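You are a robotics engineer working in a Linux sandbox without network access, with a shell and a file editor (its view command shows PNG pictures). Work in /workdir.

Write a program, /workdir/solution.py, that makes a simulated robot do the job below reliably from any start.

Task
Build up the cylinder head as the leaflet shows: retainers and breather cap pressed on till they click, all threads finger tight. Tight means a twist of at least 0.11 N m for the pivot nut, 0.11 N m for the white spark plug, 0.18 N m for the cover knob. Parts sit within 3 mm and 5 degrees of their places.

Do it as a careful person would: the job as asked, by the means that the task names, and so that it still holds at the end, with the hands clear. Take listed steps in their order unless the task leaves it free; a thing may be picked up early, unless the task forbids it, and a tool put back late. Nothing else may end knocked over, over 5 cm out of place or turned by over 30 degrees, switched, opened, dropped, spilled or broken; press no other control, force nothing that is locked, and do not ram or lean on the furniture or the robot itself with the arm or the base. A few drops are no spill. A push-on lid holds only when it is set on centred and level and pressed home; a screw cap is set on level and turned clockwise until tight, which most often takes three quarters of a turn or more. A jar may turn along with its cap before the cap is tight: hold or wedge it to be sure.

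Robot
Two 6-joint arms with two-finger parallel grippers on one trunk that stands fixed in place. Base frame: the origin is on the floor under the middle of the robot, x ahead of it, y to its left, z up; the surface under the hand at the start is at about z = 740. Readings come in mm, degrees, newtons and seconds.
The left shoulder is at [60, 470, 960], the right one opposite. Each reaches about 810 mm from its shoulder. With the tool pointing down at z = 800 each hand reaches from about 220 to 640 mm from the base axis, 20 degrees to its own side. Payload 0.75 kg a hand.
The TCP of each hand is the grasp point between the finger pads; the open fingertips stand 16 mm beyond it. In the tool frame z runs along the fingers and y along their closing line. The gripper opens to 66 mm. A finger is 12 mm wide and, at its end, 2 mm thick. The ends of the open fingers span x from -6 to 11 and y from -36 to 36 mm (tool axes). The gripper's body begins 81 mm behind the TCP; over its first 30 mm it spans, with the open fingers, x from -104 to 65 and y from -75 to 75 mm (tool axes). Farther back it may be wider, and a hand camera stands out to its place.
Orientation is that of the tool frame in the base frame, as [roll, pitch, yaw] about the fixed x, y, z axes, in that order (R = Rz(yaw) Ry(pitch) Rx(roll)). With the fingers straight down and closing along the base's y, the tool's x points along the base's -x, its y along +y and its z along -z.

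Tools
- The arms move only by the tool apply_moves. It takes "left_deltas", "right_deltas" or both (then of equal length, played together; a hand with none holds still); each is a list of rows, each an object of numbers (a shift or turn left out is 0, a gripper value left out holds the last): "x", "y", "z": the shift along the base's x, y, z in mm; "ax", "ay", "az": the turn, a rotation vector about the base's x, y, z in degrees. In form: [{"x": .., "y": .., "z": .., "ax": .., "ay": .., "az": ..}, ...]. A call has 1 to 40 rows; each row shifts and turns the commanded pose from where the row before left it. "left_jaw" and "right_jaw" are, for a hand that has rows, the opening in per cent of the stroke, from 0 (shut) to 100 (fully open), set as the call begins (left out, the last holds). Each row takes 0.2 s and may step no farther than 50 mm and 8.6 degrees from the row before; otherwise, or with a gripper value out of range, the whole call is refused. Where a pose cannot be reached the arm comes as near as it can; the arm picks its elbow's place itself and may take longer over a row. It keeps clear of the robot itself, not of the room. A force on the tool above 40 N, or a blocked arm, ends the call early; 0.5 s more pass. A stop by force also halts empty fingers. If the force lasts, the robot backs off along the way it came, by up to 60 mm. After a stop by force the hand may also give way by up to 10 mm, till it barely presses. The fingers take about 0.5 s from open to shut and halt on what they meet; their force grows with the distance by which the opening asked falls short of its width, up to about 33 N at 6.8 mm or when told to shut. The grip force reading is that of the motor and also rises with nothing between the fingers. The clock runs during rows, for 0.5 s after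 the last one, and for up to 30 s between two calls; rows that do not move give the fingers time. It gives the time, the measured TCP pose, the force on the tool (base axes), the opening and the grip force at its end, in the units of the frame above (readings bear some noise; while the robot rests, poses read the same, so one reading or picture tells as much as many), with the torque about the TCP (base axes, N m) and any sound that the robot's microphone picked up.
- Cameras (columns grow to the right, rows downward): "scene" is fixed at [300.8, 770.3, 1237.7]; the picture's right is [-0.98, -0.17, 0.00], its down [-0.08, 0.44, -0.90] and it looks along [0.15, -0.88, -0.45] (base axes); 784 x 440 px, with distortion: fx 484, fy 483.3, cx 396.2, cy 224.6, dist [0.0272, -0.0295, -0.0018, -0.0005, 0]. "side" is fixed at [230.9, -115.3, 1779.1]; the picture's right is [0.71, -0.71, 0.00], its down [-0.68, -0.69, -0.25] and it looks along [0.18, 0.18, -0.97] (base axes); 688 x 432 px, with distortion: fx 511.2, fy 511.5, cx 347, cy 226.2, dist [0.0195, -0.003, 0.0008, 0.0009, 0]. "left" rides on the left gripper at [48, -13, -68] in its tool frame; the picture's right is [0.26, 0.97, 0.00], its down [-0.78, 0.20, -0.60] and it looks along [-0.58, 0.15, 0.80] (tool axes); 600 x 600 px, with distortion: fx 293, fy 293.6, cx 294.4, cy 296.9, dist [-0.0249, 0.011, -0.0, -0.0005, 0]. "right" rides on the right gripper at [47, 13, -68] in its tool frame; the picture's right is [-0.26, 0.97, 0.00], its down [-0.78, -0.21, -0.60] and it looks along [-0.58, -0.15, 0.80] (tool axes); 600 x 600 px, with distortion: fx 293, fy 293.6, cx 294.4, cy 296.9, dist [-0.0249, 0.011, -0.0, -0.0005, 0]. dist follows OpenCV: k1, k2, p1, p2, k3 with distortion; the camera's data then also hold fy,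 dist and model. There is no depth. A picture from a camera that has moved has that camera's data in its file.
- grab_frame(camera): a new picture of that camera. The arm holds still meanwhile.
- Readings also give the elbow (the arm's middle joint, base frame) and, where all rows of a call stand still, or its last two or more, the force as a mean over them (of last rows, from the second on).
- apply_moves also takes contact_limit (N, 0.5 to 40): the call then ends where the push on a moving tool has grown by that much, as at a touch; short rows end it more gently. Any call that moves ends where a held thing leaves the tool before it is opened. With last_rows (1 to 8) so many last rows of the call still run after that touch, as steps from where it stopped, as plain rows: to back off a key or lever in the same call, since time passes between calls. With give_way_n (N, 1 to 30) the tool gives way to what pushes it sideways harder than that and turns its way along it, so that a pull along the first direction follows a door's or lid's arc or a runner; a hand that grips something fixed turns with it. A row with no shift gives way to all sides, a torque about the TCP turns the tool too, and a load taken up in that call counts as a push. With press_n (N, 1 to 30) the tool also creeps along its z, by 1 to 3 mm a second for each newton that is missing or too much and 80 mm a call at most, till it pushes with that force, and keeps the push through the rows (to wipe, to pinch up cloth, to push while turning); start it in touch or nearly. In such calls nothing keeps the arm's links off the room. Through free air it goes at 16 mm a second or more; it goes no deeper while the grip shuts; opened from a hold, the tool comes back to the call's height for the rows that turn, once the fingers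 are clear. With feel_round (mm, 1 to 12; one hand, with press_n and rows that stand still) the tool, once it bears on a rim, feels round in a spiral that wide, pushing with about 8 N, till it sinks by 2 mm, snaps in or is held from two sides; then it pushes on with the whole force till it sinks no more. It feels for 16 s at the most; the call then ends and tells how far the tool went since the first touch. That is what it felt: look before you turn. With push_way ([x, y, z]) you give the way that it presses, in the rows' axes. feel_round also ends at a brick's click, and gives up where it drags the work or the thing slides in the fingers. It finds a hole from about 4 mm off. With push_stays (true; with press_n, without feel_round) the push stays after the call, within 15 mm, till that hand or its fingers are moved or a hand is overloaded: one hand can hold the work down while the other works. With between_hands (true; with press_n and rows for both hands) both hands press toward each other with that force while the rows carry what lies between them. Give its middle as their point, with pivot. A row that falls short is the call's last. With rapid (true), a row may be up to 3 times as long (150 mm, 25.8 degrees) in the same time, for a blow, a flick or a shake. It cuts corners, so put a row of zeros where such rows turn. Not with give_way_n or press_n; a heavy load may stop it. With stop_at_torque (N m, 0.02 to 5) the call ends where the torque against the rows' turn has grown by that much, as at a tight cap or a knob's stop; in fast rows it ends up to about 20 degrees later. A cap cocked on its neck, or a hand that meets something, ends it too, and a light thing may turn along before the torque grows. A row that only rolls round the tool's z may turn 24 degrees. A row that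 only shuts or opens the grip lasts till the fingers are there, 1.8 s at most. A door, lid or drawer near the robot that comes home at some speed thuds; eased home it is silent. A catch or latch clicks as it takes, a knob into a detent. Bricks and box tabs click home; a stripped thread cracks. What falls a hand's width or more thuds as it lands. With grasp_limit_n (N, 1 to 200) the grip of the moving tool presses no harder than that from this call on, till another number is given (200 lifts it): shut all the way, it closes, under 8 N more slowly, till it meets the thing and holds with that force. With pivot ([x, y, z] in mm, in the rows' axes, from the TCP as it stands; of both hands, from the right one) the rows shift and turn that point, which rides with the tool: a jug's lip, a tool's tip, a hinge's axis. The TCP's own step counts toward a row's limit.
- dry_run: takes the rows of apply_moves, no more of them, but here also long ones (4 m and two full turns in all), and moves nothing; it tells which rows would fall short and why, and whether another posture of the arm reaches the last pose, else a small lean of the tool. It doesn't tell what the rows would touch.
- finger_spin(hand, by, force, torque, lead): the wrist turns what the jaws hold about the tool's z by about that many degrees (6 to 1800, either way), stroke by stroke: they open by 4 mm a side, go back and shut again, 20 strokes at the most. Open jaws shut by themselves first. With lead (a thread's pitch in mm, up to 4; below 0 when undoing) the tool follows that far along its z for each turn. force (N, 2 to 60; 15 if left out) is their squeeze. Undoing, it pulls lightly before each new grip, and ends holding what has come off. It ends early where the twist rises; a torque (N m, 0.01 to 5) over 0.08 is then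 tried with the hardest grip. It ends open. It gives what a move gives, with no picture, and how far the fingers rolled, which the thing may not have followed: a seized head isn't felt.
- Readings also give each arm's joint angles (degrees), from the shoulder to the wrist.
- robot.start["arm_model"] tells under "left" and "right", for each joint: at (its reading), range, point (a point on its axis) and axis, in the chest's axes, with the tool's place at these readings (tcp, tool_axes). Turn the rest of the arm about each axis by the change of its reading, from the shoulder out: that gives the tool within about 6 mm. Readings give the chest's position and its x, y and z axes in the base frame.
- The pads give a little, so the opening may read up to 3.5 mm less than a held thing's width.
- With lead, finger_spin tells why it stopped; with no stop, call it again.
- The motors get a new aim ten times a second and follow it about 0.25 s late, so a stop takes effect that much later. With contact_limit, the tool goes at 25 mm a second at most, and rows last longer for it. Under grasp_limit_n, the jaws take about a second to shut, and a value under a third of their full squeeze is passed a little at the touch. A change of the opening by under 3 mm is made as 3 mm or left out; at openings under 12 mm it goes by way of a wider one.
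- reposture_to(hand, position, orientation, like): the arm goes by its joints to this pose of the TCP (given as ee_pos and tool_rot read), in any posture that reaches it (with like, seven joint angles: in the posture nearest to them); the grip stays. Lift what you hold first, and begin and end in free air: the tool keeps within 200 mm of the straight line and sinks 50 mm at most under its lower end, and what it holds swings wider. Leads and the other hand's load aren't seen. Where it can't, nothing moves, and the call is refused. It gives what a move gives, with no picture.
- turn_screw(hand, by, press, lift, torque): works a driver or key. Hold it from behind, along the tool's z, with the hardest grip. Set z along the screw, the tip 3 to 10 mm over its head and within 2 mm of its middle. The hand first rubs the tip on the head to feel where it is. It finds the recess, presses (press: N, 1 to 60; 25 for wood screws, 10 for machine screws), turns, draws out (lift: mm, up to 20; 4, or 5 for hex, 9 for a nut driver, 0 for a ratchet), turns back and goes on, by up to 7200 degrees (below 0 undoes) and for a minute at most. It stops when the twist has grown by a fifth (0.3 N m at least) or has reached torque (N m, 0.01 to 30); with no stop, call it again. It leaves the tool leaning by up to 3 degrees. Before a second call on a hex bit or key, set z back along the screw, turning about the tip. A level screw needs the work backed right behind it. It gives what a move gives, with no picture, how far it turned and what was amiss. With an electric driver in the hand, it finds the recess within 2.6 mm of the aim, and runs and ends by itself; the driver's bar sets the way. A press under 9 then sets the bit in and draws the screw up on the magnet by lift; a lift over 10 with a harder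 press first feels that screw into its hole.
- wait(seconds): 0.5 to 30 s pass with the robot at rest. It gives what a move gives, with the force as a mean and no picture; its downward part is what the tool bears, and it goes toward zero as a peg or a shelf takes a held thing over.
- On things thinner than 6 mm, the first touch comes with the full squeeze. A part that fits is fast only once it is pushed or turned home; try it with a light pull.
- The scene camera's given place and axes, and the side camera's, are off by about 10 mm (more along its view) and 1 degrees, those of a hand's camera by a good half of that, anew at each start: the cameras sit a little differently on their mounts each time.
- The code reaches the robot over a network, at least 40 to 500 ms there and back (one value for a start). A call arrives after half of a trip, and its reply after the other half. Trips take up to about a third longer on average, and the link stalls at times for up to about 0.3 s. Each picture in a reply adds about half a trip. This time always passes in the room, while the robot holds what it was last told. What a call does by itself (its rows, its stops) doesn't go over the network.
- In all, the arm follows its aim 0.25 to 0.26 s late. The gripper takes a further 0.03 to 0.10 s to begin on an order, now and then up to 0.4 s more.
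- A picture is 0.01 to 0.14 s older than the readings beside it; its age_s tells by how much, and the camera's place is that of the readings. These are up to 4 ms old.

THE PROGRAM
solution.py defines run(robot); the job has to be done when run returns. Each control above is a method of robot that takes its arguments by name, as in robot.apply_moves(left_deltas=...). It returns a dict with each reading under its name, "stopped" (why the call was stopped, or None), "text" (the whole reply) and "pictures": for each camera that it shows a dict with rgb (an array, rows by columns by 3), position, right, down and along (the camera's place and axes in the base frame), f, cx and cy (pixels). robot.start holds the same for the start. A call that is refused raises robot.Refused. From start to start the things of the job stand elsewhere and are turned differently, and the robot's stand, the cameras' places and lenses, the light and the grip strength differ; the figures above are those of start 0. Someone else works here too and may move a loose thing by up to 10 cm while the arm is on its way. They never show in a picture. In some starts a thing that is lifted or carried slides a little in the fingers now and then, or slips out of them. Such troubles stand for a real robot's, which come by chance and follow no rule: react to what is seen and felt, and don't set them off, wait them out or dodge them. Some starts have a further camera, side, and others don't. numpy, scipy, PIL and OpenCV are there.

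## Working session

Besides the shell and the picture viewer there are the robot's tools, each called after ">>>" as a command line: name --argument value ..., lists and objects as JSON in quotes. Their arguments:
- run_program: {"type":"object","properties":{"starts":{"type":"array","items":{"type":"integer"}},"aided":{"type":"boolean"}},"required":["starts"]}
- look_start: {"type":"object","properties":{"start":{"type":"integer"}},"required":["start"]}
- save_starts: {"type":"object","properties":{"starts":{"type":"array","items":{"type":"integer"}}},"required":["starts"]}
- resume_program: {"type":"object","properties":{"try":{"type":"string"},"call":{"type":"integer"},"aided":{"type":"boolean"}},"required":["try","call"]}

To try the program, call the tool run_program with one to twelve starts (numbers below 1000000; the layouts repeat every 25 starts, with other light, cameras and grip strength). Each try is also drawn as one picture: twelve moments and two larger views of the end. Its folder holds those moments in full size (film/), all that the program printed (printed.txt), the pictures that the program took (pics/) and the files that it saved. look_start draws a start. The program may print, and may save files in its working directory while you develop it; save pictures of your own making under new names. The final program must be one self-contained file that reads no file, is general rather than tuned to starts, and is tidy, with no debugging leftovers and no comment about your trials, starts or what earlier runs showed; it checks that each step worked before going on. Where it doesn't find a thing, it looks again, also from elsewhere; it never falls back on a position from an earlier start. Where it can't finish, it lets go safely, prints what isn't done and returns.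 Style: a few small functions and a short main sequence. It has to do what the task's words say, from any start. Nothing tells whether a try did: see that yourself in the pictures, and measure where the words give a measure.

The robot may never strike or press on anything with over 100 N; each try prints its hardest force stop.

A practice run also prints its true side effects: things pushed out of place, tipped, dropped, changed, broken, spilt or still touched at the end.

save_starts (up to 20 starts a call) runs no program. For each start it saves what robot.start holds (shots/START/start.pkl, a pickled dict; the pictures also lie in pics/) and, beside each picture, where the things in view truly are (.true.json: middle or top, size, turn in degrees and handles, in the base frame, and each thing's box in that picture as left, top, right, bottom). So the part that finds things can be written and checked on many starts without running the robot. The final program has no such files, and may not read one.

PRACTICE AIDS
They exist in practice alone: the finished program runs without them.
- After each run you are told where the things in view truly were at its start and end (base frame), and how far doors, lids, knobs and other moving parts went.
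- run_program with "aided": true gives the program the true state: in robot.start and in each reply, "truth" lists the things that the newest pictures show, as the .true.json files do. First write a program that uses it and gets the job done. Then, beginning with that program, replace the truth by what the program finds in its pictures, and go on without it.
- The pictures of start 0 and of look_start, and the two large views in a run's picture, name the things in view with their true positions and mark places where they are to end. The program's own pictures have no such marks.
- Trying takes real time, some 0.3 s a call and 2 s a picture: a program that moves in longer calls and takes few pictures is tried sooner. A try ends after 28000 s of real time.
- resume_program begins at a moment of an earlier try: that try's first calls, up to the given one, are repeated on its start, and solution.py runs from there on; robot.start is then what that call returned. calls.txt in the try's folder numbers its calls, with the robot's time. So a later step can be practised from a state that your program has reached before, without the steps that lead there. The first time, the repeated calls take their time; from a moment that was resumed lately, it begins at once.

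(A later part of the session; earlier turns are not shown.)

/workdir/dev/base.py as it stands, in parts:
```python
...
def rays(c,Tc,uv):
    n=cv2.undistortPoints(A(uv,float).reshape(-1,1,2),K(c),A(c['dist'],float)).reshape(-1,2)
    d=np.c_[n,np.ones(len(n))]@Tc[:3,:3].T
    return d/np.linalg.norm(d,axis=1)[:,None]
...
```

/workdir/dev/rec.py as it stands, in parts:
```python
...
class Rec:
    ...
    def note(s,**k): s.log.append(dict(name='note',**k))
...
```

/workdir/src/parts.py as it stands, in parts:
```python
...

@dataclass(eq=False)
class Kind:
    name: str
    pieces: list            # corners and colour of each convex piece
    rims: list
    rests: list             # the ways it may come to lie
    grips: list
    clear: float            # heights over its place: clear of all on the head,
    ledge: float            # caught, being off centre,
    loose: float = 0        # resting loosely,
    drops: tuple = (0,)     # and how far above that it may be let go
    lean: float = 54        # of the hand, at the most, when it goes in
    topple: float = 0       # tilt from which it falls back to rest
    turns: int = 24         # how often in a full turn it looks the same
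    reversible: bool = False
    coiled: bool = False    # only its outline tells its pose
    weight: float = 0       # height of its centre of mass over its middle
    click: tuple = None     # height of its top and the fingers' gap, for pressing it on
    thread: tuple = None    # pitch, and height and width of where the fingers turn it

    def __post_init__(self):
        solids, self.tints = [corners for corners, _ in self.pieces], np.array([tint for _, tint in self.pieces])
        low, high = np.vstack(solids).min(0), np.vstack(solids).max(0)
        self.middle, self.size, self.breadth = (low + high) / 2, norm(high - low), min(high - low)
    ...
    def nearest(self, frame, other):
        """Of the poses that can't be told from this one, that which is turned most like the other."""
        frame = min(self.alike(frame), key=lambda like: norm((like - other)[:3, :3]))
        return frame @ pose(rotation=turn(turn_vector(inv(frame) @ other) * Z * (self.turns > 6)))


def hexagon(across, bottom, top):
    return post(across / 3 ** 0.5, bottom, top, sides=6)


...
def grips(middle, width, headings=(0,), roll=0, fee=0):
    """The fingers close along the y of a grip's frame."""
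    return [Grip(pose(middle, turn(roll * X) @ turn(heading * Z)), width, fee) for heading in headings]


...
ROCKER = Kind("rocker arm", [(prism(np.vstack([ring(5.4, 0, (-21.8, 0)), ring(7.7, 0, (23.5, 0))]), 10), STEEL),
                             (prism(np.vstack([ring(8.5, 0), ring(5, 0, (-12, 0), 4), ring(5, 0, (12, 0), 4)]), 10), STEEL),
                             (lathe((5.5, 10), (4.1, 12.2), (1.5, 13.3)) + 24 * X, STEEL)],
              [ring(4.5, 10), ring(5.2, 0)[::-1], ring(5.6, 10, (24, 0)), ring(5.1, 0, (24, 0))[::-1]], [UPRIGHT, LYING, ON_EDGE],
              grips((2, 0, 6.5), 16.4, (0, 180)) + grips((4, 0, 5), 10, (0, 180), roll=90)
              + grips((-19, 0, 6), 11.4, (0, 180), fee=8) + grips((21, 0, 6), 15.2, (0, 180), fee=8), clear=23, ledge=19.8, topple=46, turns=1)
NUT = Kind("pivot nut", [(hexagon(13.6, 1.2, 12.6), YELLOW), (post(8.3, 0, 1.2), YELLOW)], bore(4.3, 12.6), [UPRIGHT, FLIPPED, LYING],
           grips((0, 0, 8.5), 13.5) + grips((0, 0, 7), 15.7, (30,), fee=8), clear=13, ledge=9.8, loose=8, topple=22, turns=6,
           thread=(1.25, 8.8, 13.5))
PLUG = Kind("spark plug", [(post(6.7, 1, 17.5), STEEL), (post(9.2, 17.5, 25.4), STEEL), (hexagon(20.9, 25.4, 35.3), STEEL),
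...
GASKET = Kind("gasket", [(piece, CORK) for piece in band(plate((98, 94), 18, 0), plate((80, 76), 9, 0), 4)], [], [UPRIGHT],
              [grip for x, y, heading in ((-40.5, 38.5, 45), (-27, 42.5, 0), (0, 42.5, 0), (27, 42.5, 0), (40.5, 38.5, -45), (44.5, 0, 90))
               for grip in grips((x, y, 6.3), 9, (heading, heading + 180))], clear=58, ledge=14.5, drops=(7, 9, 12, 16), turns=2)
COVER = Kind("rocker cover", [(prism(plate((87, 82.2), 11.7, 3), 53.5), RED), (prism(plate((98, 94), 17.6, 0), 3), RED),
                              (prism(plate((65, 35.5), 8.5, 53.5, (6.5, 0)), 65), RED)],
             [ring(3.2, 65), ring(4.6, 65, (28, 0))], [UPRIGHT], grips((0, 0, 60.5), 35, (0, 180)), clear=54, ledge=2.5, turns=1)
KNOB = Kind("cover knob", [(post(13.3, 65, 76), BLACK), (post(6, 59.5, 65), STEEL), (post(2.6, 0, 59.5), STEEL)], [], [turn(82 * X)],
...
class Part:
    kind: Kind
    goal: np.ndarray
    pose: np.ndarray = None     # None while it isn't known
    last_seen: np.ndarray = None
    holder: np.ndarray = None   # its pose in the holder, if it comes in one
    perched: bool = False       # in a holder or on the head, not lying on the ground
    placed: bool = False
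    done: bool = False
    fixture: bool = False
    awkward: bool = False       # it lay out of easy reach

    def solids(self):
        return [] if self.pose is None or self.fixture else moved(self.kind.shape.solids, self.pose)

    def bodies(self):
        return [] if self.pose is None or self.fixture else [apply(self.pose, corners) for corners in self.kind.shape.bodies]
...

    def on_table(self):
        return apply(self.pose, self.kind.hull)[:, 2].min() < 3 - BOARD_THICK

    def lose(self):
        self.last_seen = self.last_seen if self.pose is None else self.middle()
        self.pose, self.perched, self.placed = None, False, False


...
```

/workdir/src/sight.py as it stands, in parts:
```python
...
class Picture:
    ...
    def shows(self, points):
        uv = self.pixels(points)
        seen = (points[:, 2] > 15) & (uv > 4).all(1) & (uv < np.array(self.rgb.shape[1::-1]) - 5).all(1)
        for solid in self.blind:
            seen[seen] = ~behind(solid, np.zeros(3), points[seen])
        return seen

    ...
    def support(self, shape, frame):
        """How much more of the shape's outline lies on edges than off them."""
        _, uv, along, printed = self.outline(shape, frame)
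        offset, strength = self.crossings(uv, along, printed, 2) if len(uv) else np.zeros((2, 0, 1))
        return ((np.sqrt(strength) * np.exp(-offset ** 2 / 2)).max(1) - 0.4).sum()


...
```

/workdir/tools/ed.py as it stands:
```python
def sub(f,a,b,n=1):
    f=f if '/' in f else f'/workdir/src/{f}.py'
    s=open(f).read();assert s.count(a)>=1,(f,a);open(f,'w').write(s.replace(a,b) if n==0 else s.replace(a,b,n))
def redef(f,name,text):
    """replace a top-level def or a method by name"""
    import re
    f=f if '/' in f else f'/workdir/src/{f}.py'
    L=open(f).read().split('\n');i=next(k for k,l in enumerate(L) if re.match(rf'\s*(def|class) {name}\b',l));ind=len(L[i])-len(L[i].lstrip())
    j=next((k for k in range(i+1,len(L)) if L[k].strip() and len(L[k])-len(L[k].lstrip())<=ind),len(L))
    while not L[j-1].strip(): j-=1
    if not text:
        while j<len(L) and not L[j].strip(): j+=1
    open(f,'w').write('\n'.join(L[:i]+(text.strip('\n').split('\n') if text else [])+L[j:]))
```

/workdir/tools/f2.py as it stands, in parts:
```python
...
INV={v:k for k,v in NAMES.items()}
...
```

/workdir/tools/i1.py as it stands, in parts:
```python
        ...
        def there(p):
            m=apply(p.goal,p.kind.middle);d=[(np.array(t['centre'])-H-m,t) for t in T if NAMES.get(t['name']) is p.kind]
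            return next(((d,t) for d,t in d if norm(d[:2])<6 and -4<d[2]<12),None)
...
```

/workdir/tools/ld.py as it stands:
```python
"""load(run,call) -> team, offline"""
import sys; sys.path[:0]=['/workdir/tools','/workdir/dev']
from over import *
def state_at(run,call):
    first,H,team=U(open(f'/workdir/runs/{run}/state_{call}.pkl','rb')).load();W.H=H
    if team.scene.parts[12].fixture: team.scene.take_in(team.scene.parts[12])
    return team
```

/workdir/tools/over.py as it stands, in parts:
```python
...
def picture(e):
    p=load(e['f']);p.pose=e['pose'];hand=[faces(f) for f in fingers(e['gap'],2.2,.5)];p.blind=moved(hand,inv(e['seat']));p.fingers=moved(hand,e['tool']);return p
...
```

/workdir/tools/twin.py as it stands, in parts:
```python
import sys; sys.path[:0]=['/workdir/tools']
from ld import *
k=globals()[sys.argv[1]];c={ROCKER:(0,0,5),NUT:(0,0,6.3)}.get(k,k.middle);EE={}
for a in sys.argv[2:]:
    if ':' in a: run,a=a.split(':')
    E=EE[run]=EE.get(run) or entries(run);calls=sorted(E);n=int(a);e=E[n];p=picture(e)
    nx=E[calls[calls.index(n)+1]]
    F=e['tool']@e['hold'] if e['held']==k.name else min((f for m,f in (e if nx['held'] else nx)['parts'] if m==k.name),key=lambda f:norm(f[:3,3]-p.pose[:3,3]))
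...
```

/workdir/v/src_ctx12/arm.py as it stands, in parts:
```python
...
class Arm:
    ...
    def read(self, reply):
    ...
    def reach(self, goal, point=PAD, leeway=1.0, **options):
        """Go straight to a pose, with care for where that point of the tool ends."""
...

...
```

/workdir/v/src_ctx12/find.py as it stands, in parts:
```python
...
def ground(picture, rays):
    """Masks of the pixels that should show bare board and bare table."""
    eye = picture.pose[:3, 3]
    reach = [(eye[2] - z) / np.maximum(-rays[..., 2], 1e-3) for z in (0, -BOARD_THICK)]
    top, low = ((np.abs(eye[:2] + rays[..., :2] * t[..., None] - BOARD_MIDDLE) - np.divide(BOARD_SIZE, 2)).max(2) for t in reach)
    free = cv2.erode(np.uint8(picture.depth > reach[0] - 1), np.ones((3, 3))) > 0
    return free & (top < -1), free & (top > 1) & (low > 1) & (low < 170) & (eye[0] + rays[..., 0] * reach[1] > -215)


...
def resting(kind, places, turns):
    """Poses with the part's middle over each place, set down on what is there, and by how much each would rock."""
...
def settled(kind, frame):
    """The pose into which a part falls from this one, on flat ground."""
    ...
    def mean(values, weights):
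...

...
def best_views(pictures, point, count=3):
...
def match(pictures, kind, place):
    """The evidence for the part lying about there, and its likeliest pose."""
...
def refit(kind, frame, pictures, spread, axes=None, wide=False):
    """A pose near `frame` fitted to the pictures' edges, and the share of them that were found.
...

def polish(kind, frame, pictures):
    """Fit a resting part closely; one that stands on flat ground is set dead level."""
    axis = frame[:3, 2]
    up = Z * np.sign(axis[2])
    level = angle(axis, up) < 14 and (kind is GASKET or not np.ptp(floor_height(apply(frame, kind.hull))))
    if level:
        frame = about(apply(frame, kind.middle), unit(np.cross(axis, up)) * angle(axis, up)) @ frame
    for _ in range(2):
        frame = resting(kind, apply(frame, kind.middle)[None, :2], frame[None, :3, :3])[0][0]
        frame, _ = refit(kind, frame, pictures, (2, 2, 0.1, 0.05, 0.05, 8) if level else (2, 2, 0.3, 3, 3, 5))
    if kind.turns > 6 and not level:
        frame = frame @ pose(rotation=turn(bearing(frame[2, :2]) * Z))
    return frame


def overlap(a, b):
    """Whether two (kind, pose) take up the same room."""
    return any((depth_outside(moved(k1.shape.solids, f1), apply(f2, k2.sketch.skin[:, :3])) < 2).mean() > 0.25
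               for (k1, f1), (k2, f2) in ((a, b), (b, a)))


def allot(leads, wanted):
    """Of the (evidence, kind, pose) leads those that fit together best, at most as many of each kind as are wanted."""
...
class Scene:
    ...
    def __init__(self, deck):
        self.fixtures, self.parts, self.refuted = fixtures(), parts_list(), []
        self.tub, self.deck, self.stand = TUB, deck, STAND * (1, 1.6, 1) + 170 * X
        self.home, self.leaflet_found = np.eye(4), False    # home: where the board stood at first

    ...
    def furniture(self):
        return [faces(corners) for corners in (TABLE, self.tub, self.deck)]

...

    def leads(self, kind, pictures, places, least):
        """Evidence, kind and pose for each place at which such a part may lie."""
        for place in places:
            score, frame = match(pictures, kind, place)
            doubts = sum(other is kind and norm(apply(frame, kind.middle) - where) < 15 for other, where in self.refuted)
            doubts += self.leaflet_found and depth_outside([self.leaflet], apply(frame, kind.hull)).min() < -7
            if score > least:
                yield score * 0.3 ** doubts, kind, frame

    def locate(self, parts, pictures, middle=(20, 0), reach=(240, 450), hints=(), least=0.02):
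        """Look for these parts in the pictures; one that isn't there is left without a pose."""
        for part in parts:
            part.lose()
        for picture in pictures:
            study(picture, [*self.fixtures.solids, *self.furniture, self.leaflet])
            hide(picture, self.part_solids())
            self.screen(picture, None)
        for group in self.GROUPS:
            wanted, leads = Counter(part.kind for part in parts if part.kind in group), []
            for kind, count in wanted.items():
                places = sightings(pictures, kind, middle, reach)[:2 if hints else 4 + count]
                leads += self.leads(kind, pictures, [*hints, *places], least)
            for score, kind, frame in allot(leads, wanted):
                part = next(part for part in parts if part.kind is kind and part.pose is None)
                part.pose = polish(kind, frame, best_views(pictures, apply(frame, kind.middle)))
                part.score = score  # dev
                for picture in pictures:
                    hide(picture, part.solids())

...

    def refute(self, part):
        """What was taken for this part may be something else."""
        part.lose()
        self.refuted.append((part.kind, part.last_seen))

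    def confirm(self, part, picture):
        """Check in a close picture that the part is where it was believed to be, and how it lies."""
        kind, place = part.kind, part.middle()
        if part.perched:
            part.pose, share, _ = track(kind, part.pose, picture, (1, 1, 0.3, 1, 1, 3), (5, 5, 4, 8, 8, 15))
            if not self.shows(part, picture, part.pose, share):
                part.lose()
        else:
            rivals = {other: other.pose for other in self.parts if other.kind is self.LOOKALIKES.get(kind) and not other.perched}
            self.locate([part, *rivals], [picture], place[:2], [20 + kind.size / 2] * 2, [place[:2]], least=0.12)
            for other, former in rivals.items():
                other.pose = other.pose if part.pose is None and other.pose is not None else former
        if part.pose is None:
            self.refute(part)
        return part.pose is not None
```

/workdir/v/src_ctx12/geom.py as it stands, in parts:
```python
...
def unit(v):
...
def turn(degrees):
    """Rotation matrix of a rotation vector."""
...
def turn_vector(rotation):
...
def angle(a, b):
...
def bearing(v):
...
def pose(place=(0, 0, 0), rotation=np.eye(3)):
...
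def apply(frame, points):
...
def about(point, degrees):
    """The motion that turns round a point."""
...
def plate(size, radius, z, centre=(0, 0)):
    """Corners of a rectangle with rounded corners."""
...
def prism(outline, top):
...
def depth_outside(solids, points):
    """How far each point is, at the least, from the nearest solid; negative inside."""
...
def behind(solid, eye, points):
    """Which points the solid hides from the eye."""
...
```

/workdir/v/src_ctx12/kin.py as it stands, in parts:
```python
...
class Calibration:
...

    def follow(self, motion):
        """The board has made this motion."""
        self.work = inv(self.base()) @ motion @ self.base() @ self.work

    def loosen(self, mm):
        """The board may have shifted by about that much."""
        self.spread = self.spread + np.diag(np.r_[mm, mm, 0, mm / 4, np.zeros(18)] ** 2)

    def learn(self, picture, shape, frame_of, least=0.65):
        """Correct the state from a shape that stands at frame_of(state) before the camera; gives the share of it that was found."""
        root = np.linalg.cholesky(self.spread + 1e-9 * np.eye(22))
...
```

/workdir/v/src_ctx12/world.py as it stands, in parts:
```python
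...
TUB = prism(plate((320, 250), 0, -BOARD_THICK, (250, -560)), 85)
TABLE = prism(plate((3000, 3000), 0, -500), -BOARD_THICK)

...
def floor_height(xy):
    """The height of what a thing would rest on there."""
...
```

View /workdir/v/a.png

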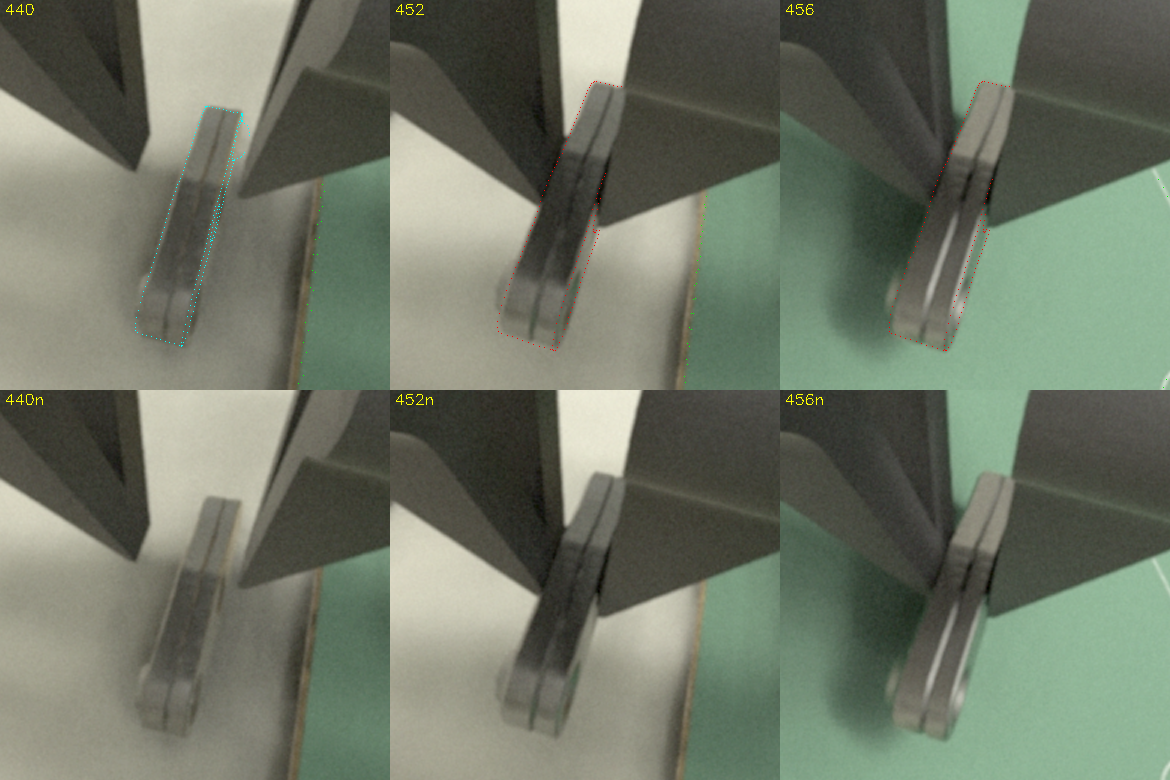

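```bash
cd /workdir && grep -h "confirm" runs/026_start88/log.txt | awk '$1>585' | cut -c1-150; python3 tools/twin.py NUT 026_start88:$(grep -h "confirm" runs/026_start88/log.txt | awk '$1>500{print $1}' | tr '\n' ' ') 026_start77:267 269 271 273 2>&1 | cut -c1-150; cat tools/f2.py tools/fall.sh tools/surv.py
```

```text
626  confirm [-36.1 390.7 -10. ] tilt 0.0 yaw 172 0.01 |true [-36. 392.  -3.] err [-0.1 -1.3 -0.7] yaw -54 tilt 180
656  confirm [  84.4 -150.1   21. ] tilt 0.0 yaw 62 0.18 |true [ 18.  20. 145.] err [  66.4 -170.1 -117.7] yaw -172 tilt 0
667  confirm [  82.7 -150.6   21. ] tilt 0.0 yaw 54 0.13 |true [ 18.  20. 145.] err [  64.7 -170.6 -117.7] yaw -172 tilt 0
680  confirm [  82.6 -150.4   21. ] tilt 0.0 yaw 100 0.17 |true [ 18.  20. 145.] err [  64.6 -170.4 -117.7] yaw -172 tilt 0
690  confirm [  82.5 -148.2   21. ] tilt 0.0 yaw -87 0.17 |true [ 18.  20. 145.] err [  64.5 -168.2 -117.7] yaw -172 tilt 0
703  confirm [  82.5 -149.8   21. ] tilt 0.0 yaw -98 0.17 |true [ 18.  20. 145.] err [  64.5 -169.8 -117.7] yaw -172 tilt 0
716  confirm [  82.5 -149.9   21. ] tilt 0.0 yaw -161 0.20 |true [ 18.  20. 145.] err [  64.5 -169.9 -117.7] yaw -172 tilt 0
728  confirm [  82.9 -148.9   21. ] tilt 0.0 yaw -106 0.18 |true [ 18.  20. 145.] err [  64.9 -168.9 -117.7] yaw -172 tilt 0
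738  confirm [  84.3 -150.4   21. ] tilt 0.0 yaw 67 0.16 |true [ 18.  20. 145.] err [  66.3 -170.4 -117.7] yaw -172 tilt 0
504 [-102.   317.9    0. ] tilt 0.0 yaw 60 up [-0. -0.  1.]   55.4/  10.5 0.92 |    4.5/  44.8 0.76 |    4.5/  44.4 0.76 |   55.4/  10.5 0.92
626 [-36.1 390.7 -10. ] tilt 0.0 yaw 172 up [-0. -0.  1.]    3.0/  24.6 0.96 |   39.0/   1.1 0.96 |   38.4/  -0.8 0.96 |    3.0/  24.6 0.96
656 [  84.4 -150.1   21. ] tilt 0.0 yaw 2 up [0. 0. 1.]  -32.7/ -31.9 0.39 |  -33.0/ -24.4 0.29 |  -32.0/ -28.6 0.29 |  -33.2/ -32.6 0.40
667 [  82.7 -150.6   21. ] tilt 0.0 yaw -6 up [ 0. -0.  1.]  -13.1/ -34.0 0.46 |  -35.9/ -19.5 0.35 |  -36.7/ -18.5 0.36 |  -13.4/ -34.6 0.46
680 [  82.6 -150.4   21. ] tilt 0.0 yaw 40 up [0. 0. 1.]  -15.0/ -34.8 0.42 |  -29.8/ -23.0 0.32 |  -29.5/ -22.8 0.31 |  -14.8/ -34.9 0.43
690 [  82.5 -148.2   21. ] tilt 0.0 yaw 93 up [-0.  0.  1.]  -20.4/ -30.7 0.46 |  -28.5/ -14.0 0.47 |  -29.8/ -14.7 0.47 |  -20.6/ -30.5 0.45
703 [  82.5 -149.8   21. ] tilt 0.0 yaw 82 up [-0.  0.  1.]   -9.4/ -31.2 0.49 |  -23.0/ -21.0 0.40 |  -22.7/ -20.4 0.39 |   -9.5/ -31.1 0.48
716 [  82.5 -149.9   21. ] tilt 0.0 yaw 79 up [-0.  0.  1.]  -11.0/ -29.8 0.47 |  -27.9/ -18.3 0.36 |  -27.0/ -15.5 0.37 |  -11.2/ -30.2 0.48
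728 [  82.9 -148.9   21. ] tilt 0.0 yaw 74 up [ 0. -0.  1.]  -14.5/ -29.5 0.47 |  -27.8/ -17.0 0.37 |  -28.2/ -18.2 0.35 |  -14.7/ -29.9 0.48
738 [  84.3 -150.4   21. ] tilt 0.0 yaw 7 up [ 0. -0.  1.]  -18.6/ -30.6 0.48 |  -32.1/ -13.7 0.35 |  -31.5/ -13.3 0.35 |  -18.3/ -30.1 0.47
267 [-127.3  352.2    0. ] tilt 0.0 yaw -158 up [-0. -0.  1.]   54.3/  -1.3 0.90 |   -0.9/  39.7 0.80 |   -0.8/  39.6 0.80 |   54.3/  -1.3 0.90
269 [-127.3  352.3    0. ] tilt 0.0 yaw 83 up [-0. -0.  1.]   58.0/   4.8 0.96 |    3.5/  37.0 0.79 |    3.5/  37.0 0.79 |   58.1/   4.6 0.96
271 [-126.9  352.5    0. ] tilt 1.3 yaw 82 up [-0. -0.  1.]   58.4/   5.8 0.94 |   -1.7/  27.2 0.79 |   -1.8/  27.2 0.79 |   58.4/   6.3 0.94
273 [-126.7  352.8    0. ] tilt 2.0 yaw 82 up [-0. -0.  1.]   41.5/   6.8 0.82 |  -10.0/  26.0 0.70 |   -9.9/  26.6 0.70 |   41.6/   7.7 0.82
import sys; sys.path[:0]=['/workdir/tools']
from surv import *
INV={v:k for k,v in NAMES.items()}
out={}
for L in map(int,sys.argv[2:]):
    t0=time.time();P,T=survey(L);S=Scene(prism(plate((500,1300),0,-50,(-520,0)),90));S.place_leaflet(P);S.locate([p for p in S.parts if not p.perched],P);o=[];F=[]
    for part in S.parts:
        kind,f=part.kind,part.pose
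        if kind is ROD: continue
        w=INV[kind].split()[-1][:4]
        if f is None: o.append(w+' NONE');continue
        c=apply(f,kind.middle);t=min((t for t in T if t['name'] in NAMES),key=lambda t:norm(t['c']-c));ok=t['name']==INV[kind] and norm(t['c']-c)<25
        a=angle(f[:3,2],Z);da=min(abs(a-t['tilt']),abs(180-a-t['tilt']) if kind.reversible else 999)
        bad=norm(t['c']-c)>3 or da>10
        if kind.turns==1 and t['tilt']<30: dy=(bearing(f[:,0])-t['yaw']-90+180)%360-180;bad|=abs(dy)>8
        if bad or not ok or part.score<.15: o.append(f"{w} {part.score:.2f}"+((f"?{norm(t['c']-c):.1f}/{a:.0f}:{t['tilt']}"+(f"/y{dy:.0f}" if kind.turns==1 and t['tilt']<30 else '') if bad else '') if ok else f"XX({t['name'].split()[-1][:4]})" if norm(t['c']-c)<40 else f"XX({c[0]:.0f},{c[1]:.0f})"))
        F.append((kind.name,f,part.score,ok and not bad,t))
    out[L]=F,S.leaflet;print(L,' | '.join(o),f'{time.time()-t0:.0f}s',flush=True)
pickle.dump(out,open(f'/workdir/v/found{sys.argv[1]}.pkl','wb'))
export OMP_NUM_THREADS=1 OPENBLAS_NUM_THREADS=1; cd /workdir; (python3 tools/f2.py A 0 1 2 3 4 5 6 7 8 9 10 11 > v/fa.txt 2>&1 &  python3 tools/f2.py B 13 15 16 17 18 19 20 21 22 23 24 > v/fb.txt 2>&1; wait); cat v/fa.txt v/fb.txt | sed 's/leaf \[[^]]*\]//'
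import sys; sys.path[:0]=['/workdir/tools','/workdir/dev']
from replay import *
from find import *
NAMES={'valve spring':SPRING,'spring retainer':RETAINER,'push rod':ROD,'rocker arm':ROCKER,'pivot nut':NUT,'white spark plug':PLUG,'cork gasket':GASKET,'rocker cover':COVER,'cover knob':KNOB,'breather cap':CAP}
RUNS={int(d.split('start')[1])%25:d for d in sorted(glob.glob('/workdir/runs/02[01]_*'))}
def things(t): return t['things'] if isinstance(t,dict) else t
def survey(L):
    d=RUNS[L];S=pickle.load(open(d+'/survey.pkl','rb'))
    fs=[f for f in sorted(glob.glob(d+'/pics/*.png'),key=lambda f:int(f.split('/')[-1].split('_')[0])) if '/000_' not in f][-len(S):]
    P=[];T={}
    for f,e in zip(fs,S):
        p=load(f);p.pose=e['pose'];p.blind=e['blind'];p.fingers=moved(p.blind,p.pose);p.share=e['share'];p.f=f;p.side=e['side'];P.append(p)
        for t in things(e['truth']):
            c=np.array(t['centre'])-e['H']
            T[t['name'],tuple(np.round(c/3))]=dict(t,c=c)
    out=[]
    for t in T.values():
        if not any(o['name']==t['name'] and norm(o['c']-t['c'])<6 for o in out): out.append(t)
    return P,out
if __name__=='__main__':
    for L in sorted(RUNS):
        P,T=survey(L);print(L,len(P),[round(p.share,2) for p in P],len([t for t in T if t['name'] in NAMES]))
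def start_truth(L):
    out={}
    for f in glob.glob(f'/workdir/shots/{L}/pics/*.true.json'):
        for t in things(json.load(open(f))): out[t['name'],tuple(np.round(t['centre']))]=t
    H=np.r_[[t for t in out.values() if 'head' in t['name']][0]['centre'][:2],750]
    return [dict(t,c=np.array(t['centre'])-H) for t in out.values()],H
```

```bash
cd /workdir && python3 - <<'E'
import sys; sys.path[:0]=['/workdir/tools']
from ed import *
# ---- world
sub('world','TABLE = prism(plate((3000, 3000), 0, -500), -BOARD_THICK)','TABLE = prism(plate((2000, 3000), 0, -500, (780, 0)), -BOARD_THICK)')
# ---- parts
sub('parts','''    drops: tuple = (0,)     # and how far above that it may be let go
''','')
sub('parts','''    loose: float = 0        # resting loosely,''','''    loose: float = 0        # and resting loosely''')
sub('parts','''    reversible: bool = False
''','''    twins: tuple = ()       # axes of the half turns after which it looks nearly the same
    reversible: bool = False
''')
sub('parts','topple=46, turns=1)','topple=46, turns=1, twins=(X, Y, Z))')
sub('parts','''topple=22, turns=6,
           thread=(1.25, 8.8, 13.5))''','''topple=22, turns=6,
           twins=(X,), thread=(1.25, 9.6, 13.5))''')
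sub('parts','grips((x, y, 6.3), 9, (heading, heading + 180))], clear=58, ledge=14.5, drops=(7, 9, 12, 16), turns=2)','grips((x, y, 3.5), 9, (heading, heading + 180))], clear=58, ledge=5, turns=2)')
sub('parts','clear=54, ledge=2.5, turns=1)','clear=54, ledge=2.5, turns=1, twins=(Z,))')
sub('parts','''    placed: bool = False
''','''    sure: bool = False          # more than one view has told how it lies
    placed: bool = False
''')
sub('parts','self.pose, self.perched, self.placed = None, False, False','self.pose, self.perched, self.sure, self.placed = None, False, False, False')
sub('parts','''@dataclass(eq=False)
class Part:''','''@dataclass(eq=False)
class Part:''')
sub('parts','''def hexagon(across''','''    def lowest(self, frame):
        return apply(frame, self.hull)[:, 2].min()


def hexagon(across''')
s=open('/workdir/src/parts.py').read().replace('(self.turns > 6)))\n\n\n    def lowest','(self.turns > 6)))\n\n    def lowest');open('/workdir/src/parts.py','w').write(s)
redef('parts','on_table','')
# ---- find
sub('find',"(low < 170) & (eye[0] + rays[..., 0] * reach[1] > -215)","(low < 170) & (picture.depth < reach[1] + 5)")
redef('find','track','''
def track(kind, frame, pictures, spread, leeway, usual=0.75, axes=None):
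    """Like refit; but where less than the usual share is found, the part may have shifted by the leeway. Tells whether it has."""
    near = refit(kind, frame, pictures, spread, axes)
    far = refit(kind, frame, pictures, leeway, axes, wide=True) if near[1] < usual - 0.1 else near
    return (*far, True) if far[1] > max(near[1] + 0.1 / len(pictures), 0.5) else (*near, False)
''')
redef('find','polish','''
def polish(kind, frame, pictures):
    """Like refit, for a resting part; one that stands on flat ground is set dead level."""
    axis = frame[:3, 2]
    up = Z if kind is ROCKER else Z * np.sign(axis[2])
    level = angle(axis, up) < 14 and (kind is GASKET or not np.ptp(floor_height(apply(frame, kind.hull))))
    if level:
        frame = about(apply(frame, kind.middle), unit(np.cross(axis, up)) * angle(axis, up)) @ frame
    for _ in range(2):
        frame = resting(kind, apply(frame, kind.middle)[None, :2], frame[None, :3, :3])[0][0]
        frame, share = refit(kind, frame, pictures, (2, 2, 0.1, 0.05, 0.05, 8) if level else (2, 2, 0.3, 3, 3, 5))
    if kind.turns > 6 and not level:
        frame = frame @ pose(rotation=turn(bearing(frame[2, :2]) * Z))
    return frame, share


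def decide(kind, frame, pictures):
    """The best of a pose and its twins, each polished."""
    centre = kind.shape.skin[:, :3].mean(0)
    fits = [polish(kind, frame @ about(centre, 180 * axis), pictures) for axis in (0 * X, *kind.twins)]
    return max(fits, key=lambda found: sum(picture.support(kind.shape, inv(picture.pose) @ found[0]) for picture in pictures))
''')
sub('find','self.tub, self.deck, self.stand = TUB, deck,','self.table, self.tub, self.deck, self.stand = TABLE, TUB, deck,')
sub('find','(TABLE, self.tub, self.deck)]','(self.table, self.tub, self.deck)]')
redef('find','follow','''
    def follow(self, motion):
        """The board has made this motion; what touches the table has stayed behind."""
        back = inv(motion)
        self.home, self.refuted = back @ self.home, []
        self.table, self.tub, self.deck, self.stand = (apply(back, corners) for corners in (self.table, self.tub, self.deck, self.stand))
        for part in self.parts:
            if part.pose is not None and part.kind.lowest(part.pose) < 3 - BOARD_THICK:
                part.pose, part.sure = settled(part.kind, back @ part.pose), False
''')
redef('find','leads','''
    def leads(self, kind, pictures, places, least):
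        """Evidence, kind and pose for each place at which such a part may lie."""
        for place in places:
            score, frame = match(pictures, kind, place)
            middle = apply(frame, kind.middle)
            if score > 0 and (floor_height(middle) >= 0 or middle[0] > self.table[:, 0].min()):
                frame, share = decide(kind, frame, best_views(pictures, middle))
                doubts = sum(other is kind and norm(middle - where) < 15 for other, where in self.refuted)
                doubts += 2 * (self.leaflet_found and depth_outside([self.leaflet], apply(frame, kind.hull)).min() < -7)
                note("lead", kind, frame, score, share)  # dev
                score = (score + 0.4 * (share - 0.7)) * 0.6 ** doubts
                if score > least:
                    yield score, kind, frame
''')
sub('find','''                part.pose = polish(kind, frame, best_views(pictures, apply(frame, kind.middle)))
''','''                part.pose = frame
''')
redef('find','refute','''
    def refute(self, part):
        """What was taken for this part may be something else."""
        part.lose()
        self.refuted.append((part.kind, part.last_seen))

    def relocate(self, part, pictures, reach, hints=()):
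        """Look for a part round where it was last seen, minding that a lookalike may be what lies there."""
        part.lose()
        rivals = {other: other.pose for other in self.parts
                  if other.kind is self.LOOKALIKES.get(part.kind) and not other.perched and not other.sure}
        self.locate([part, *rivals], pictures, part.last_seen[:2], (reach, reach), hints, least=0.12)
        for other, former in rivals.items():
            other.pose = other.pose if part.pose is None and other.pose is not None else former
''')
redef('find','confirm','''
    def confirm(self, part, picture):
        """Check in a close picture that the part lies where and how it was believed to."""
        kind, former = part.kind, part.pose
        if part.perched or part.sure:
            sink, rock = (0.3, 1) if part.perched else (0.1, 0.3)
            part.pose, share, _ = track(kind, former, [picture], (1, 1, sink, rock, rock, 3), (5, 5, 12 * sink, 8 * rock, 8 * rock, 15))
            if not self.shows(part, picture, part.pose, share):
                self.refute(part)
        else:
            self.relocate(part, [picture], 20 + kind.size / 2, [part.middle()[:2]])
            part.sure = part.pose is not None and norm(turn_vector(inv(former) @ kind.nearest(part.pose, former))) < 35
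            if not part.sure:
                part.lose()
        return part.pose is not None
''')
E
cat > /tmp/patch_f2.py <<'E'
s=open('/workdir/tools/f2.py').read()
if 'HOOK' not in s:
    s=s.replace("out={}\n","out={};LEADS=[]\ndef hk(tag,*a):\n    if tag=='lead':\n        k,f,sc,sh=a;c=apply(f,k.middle);LEADS.append((L,k.name,sc,sh,any(t['name']==INV[k] and norm(t['c']-c)<12 for t in T)))\nHOOK[0]=hk\n")
    s+="pickle.dump(LEADS,open(f'/workdir/v/leads{sys.argv[1]}.pkl','wb'))\n"
    open('/workdir/tools/f2.py','w').write(s)
E
python3 /tmp/patch_f2.py; grep -n "on_table" src/*.py tools/*.py | head; (sh tools/fall.sh > v/fall13.txt 2>&1 &) ; echo started
```

```text
started
```

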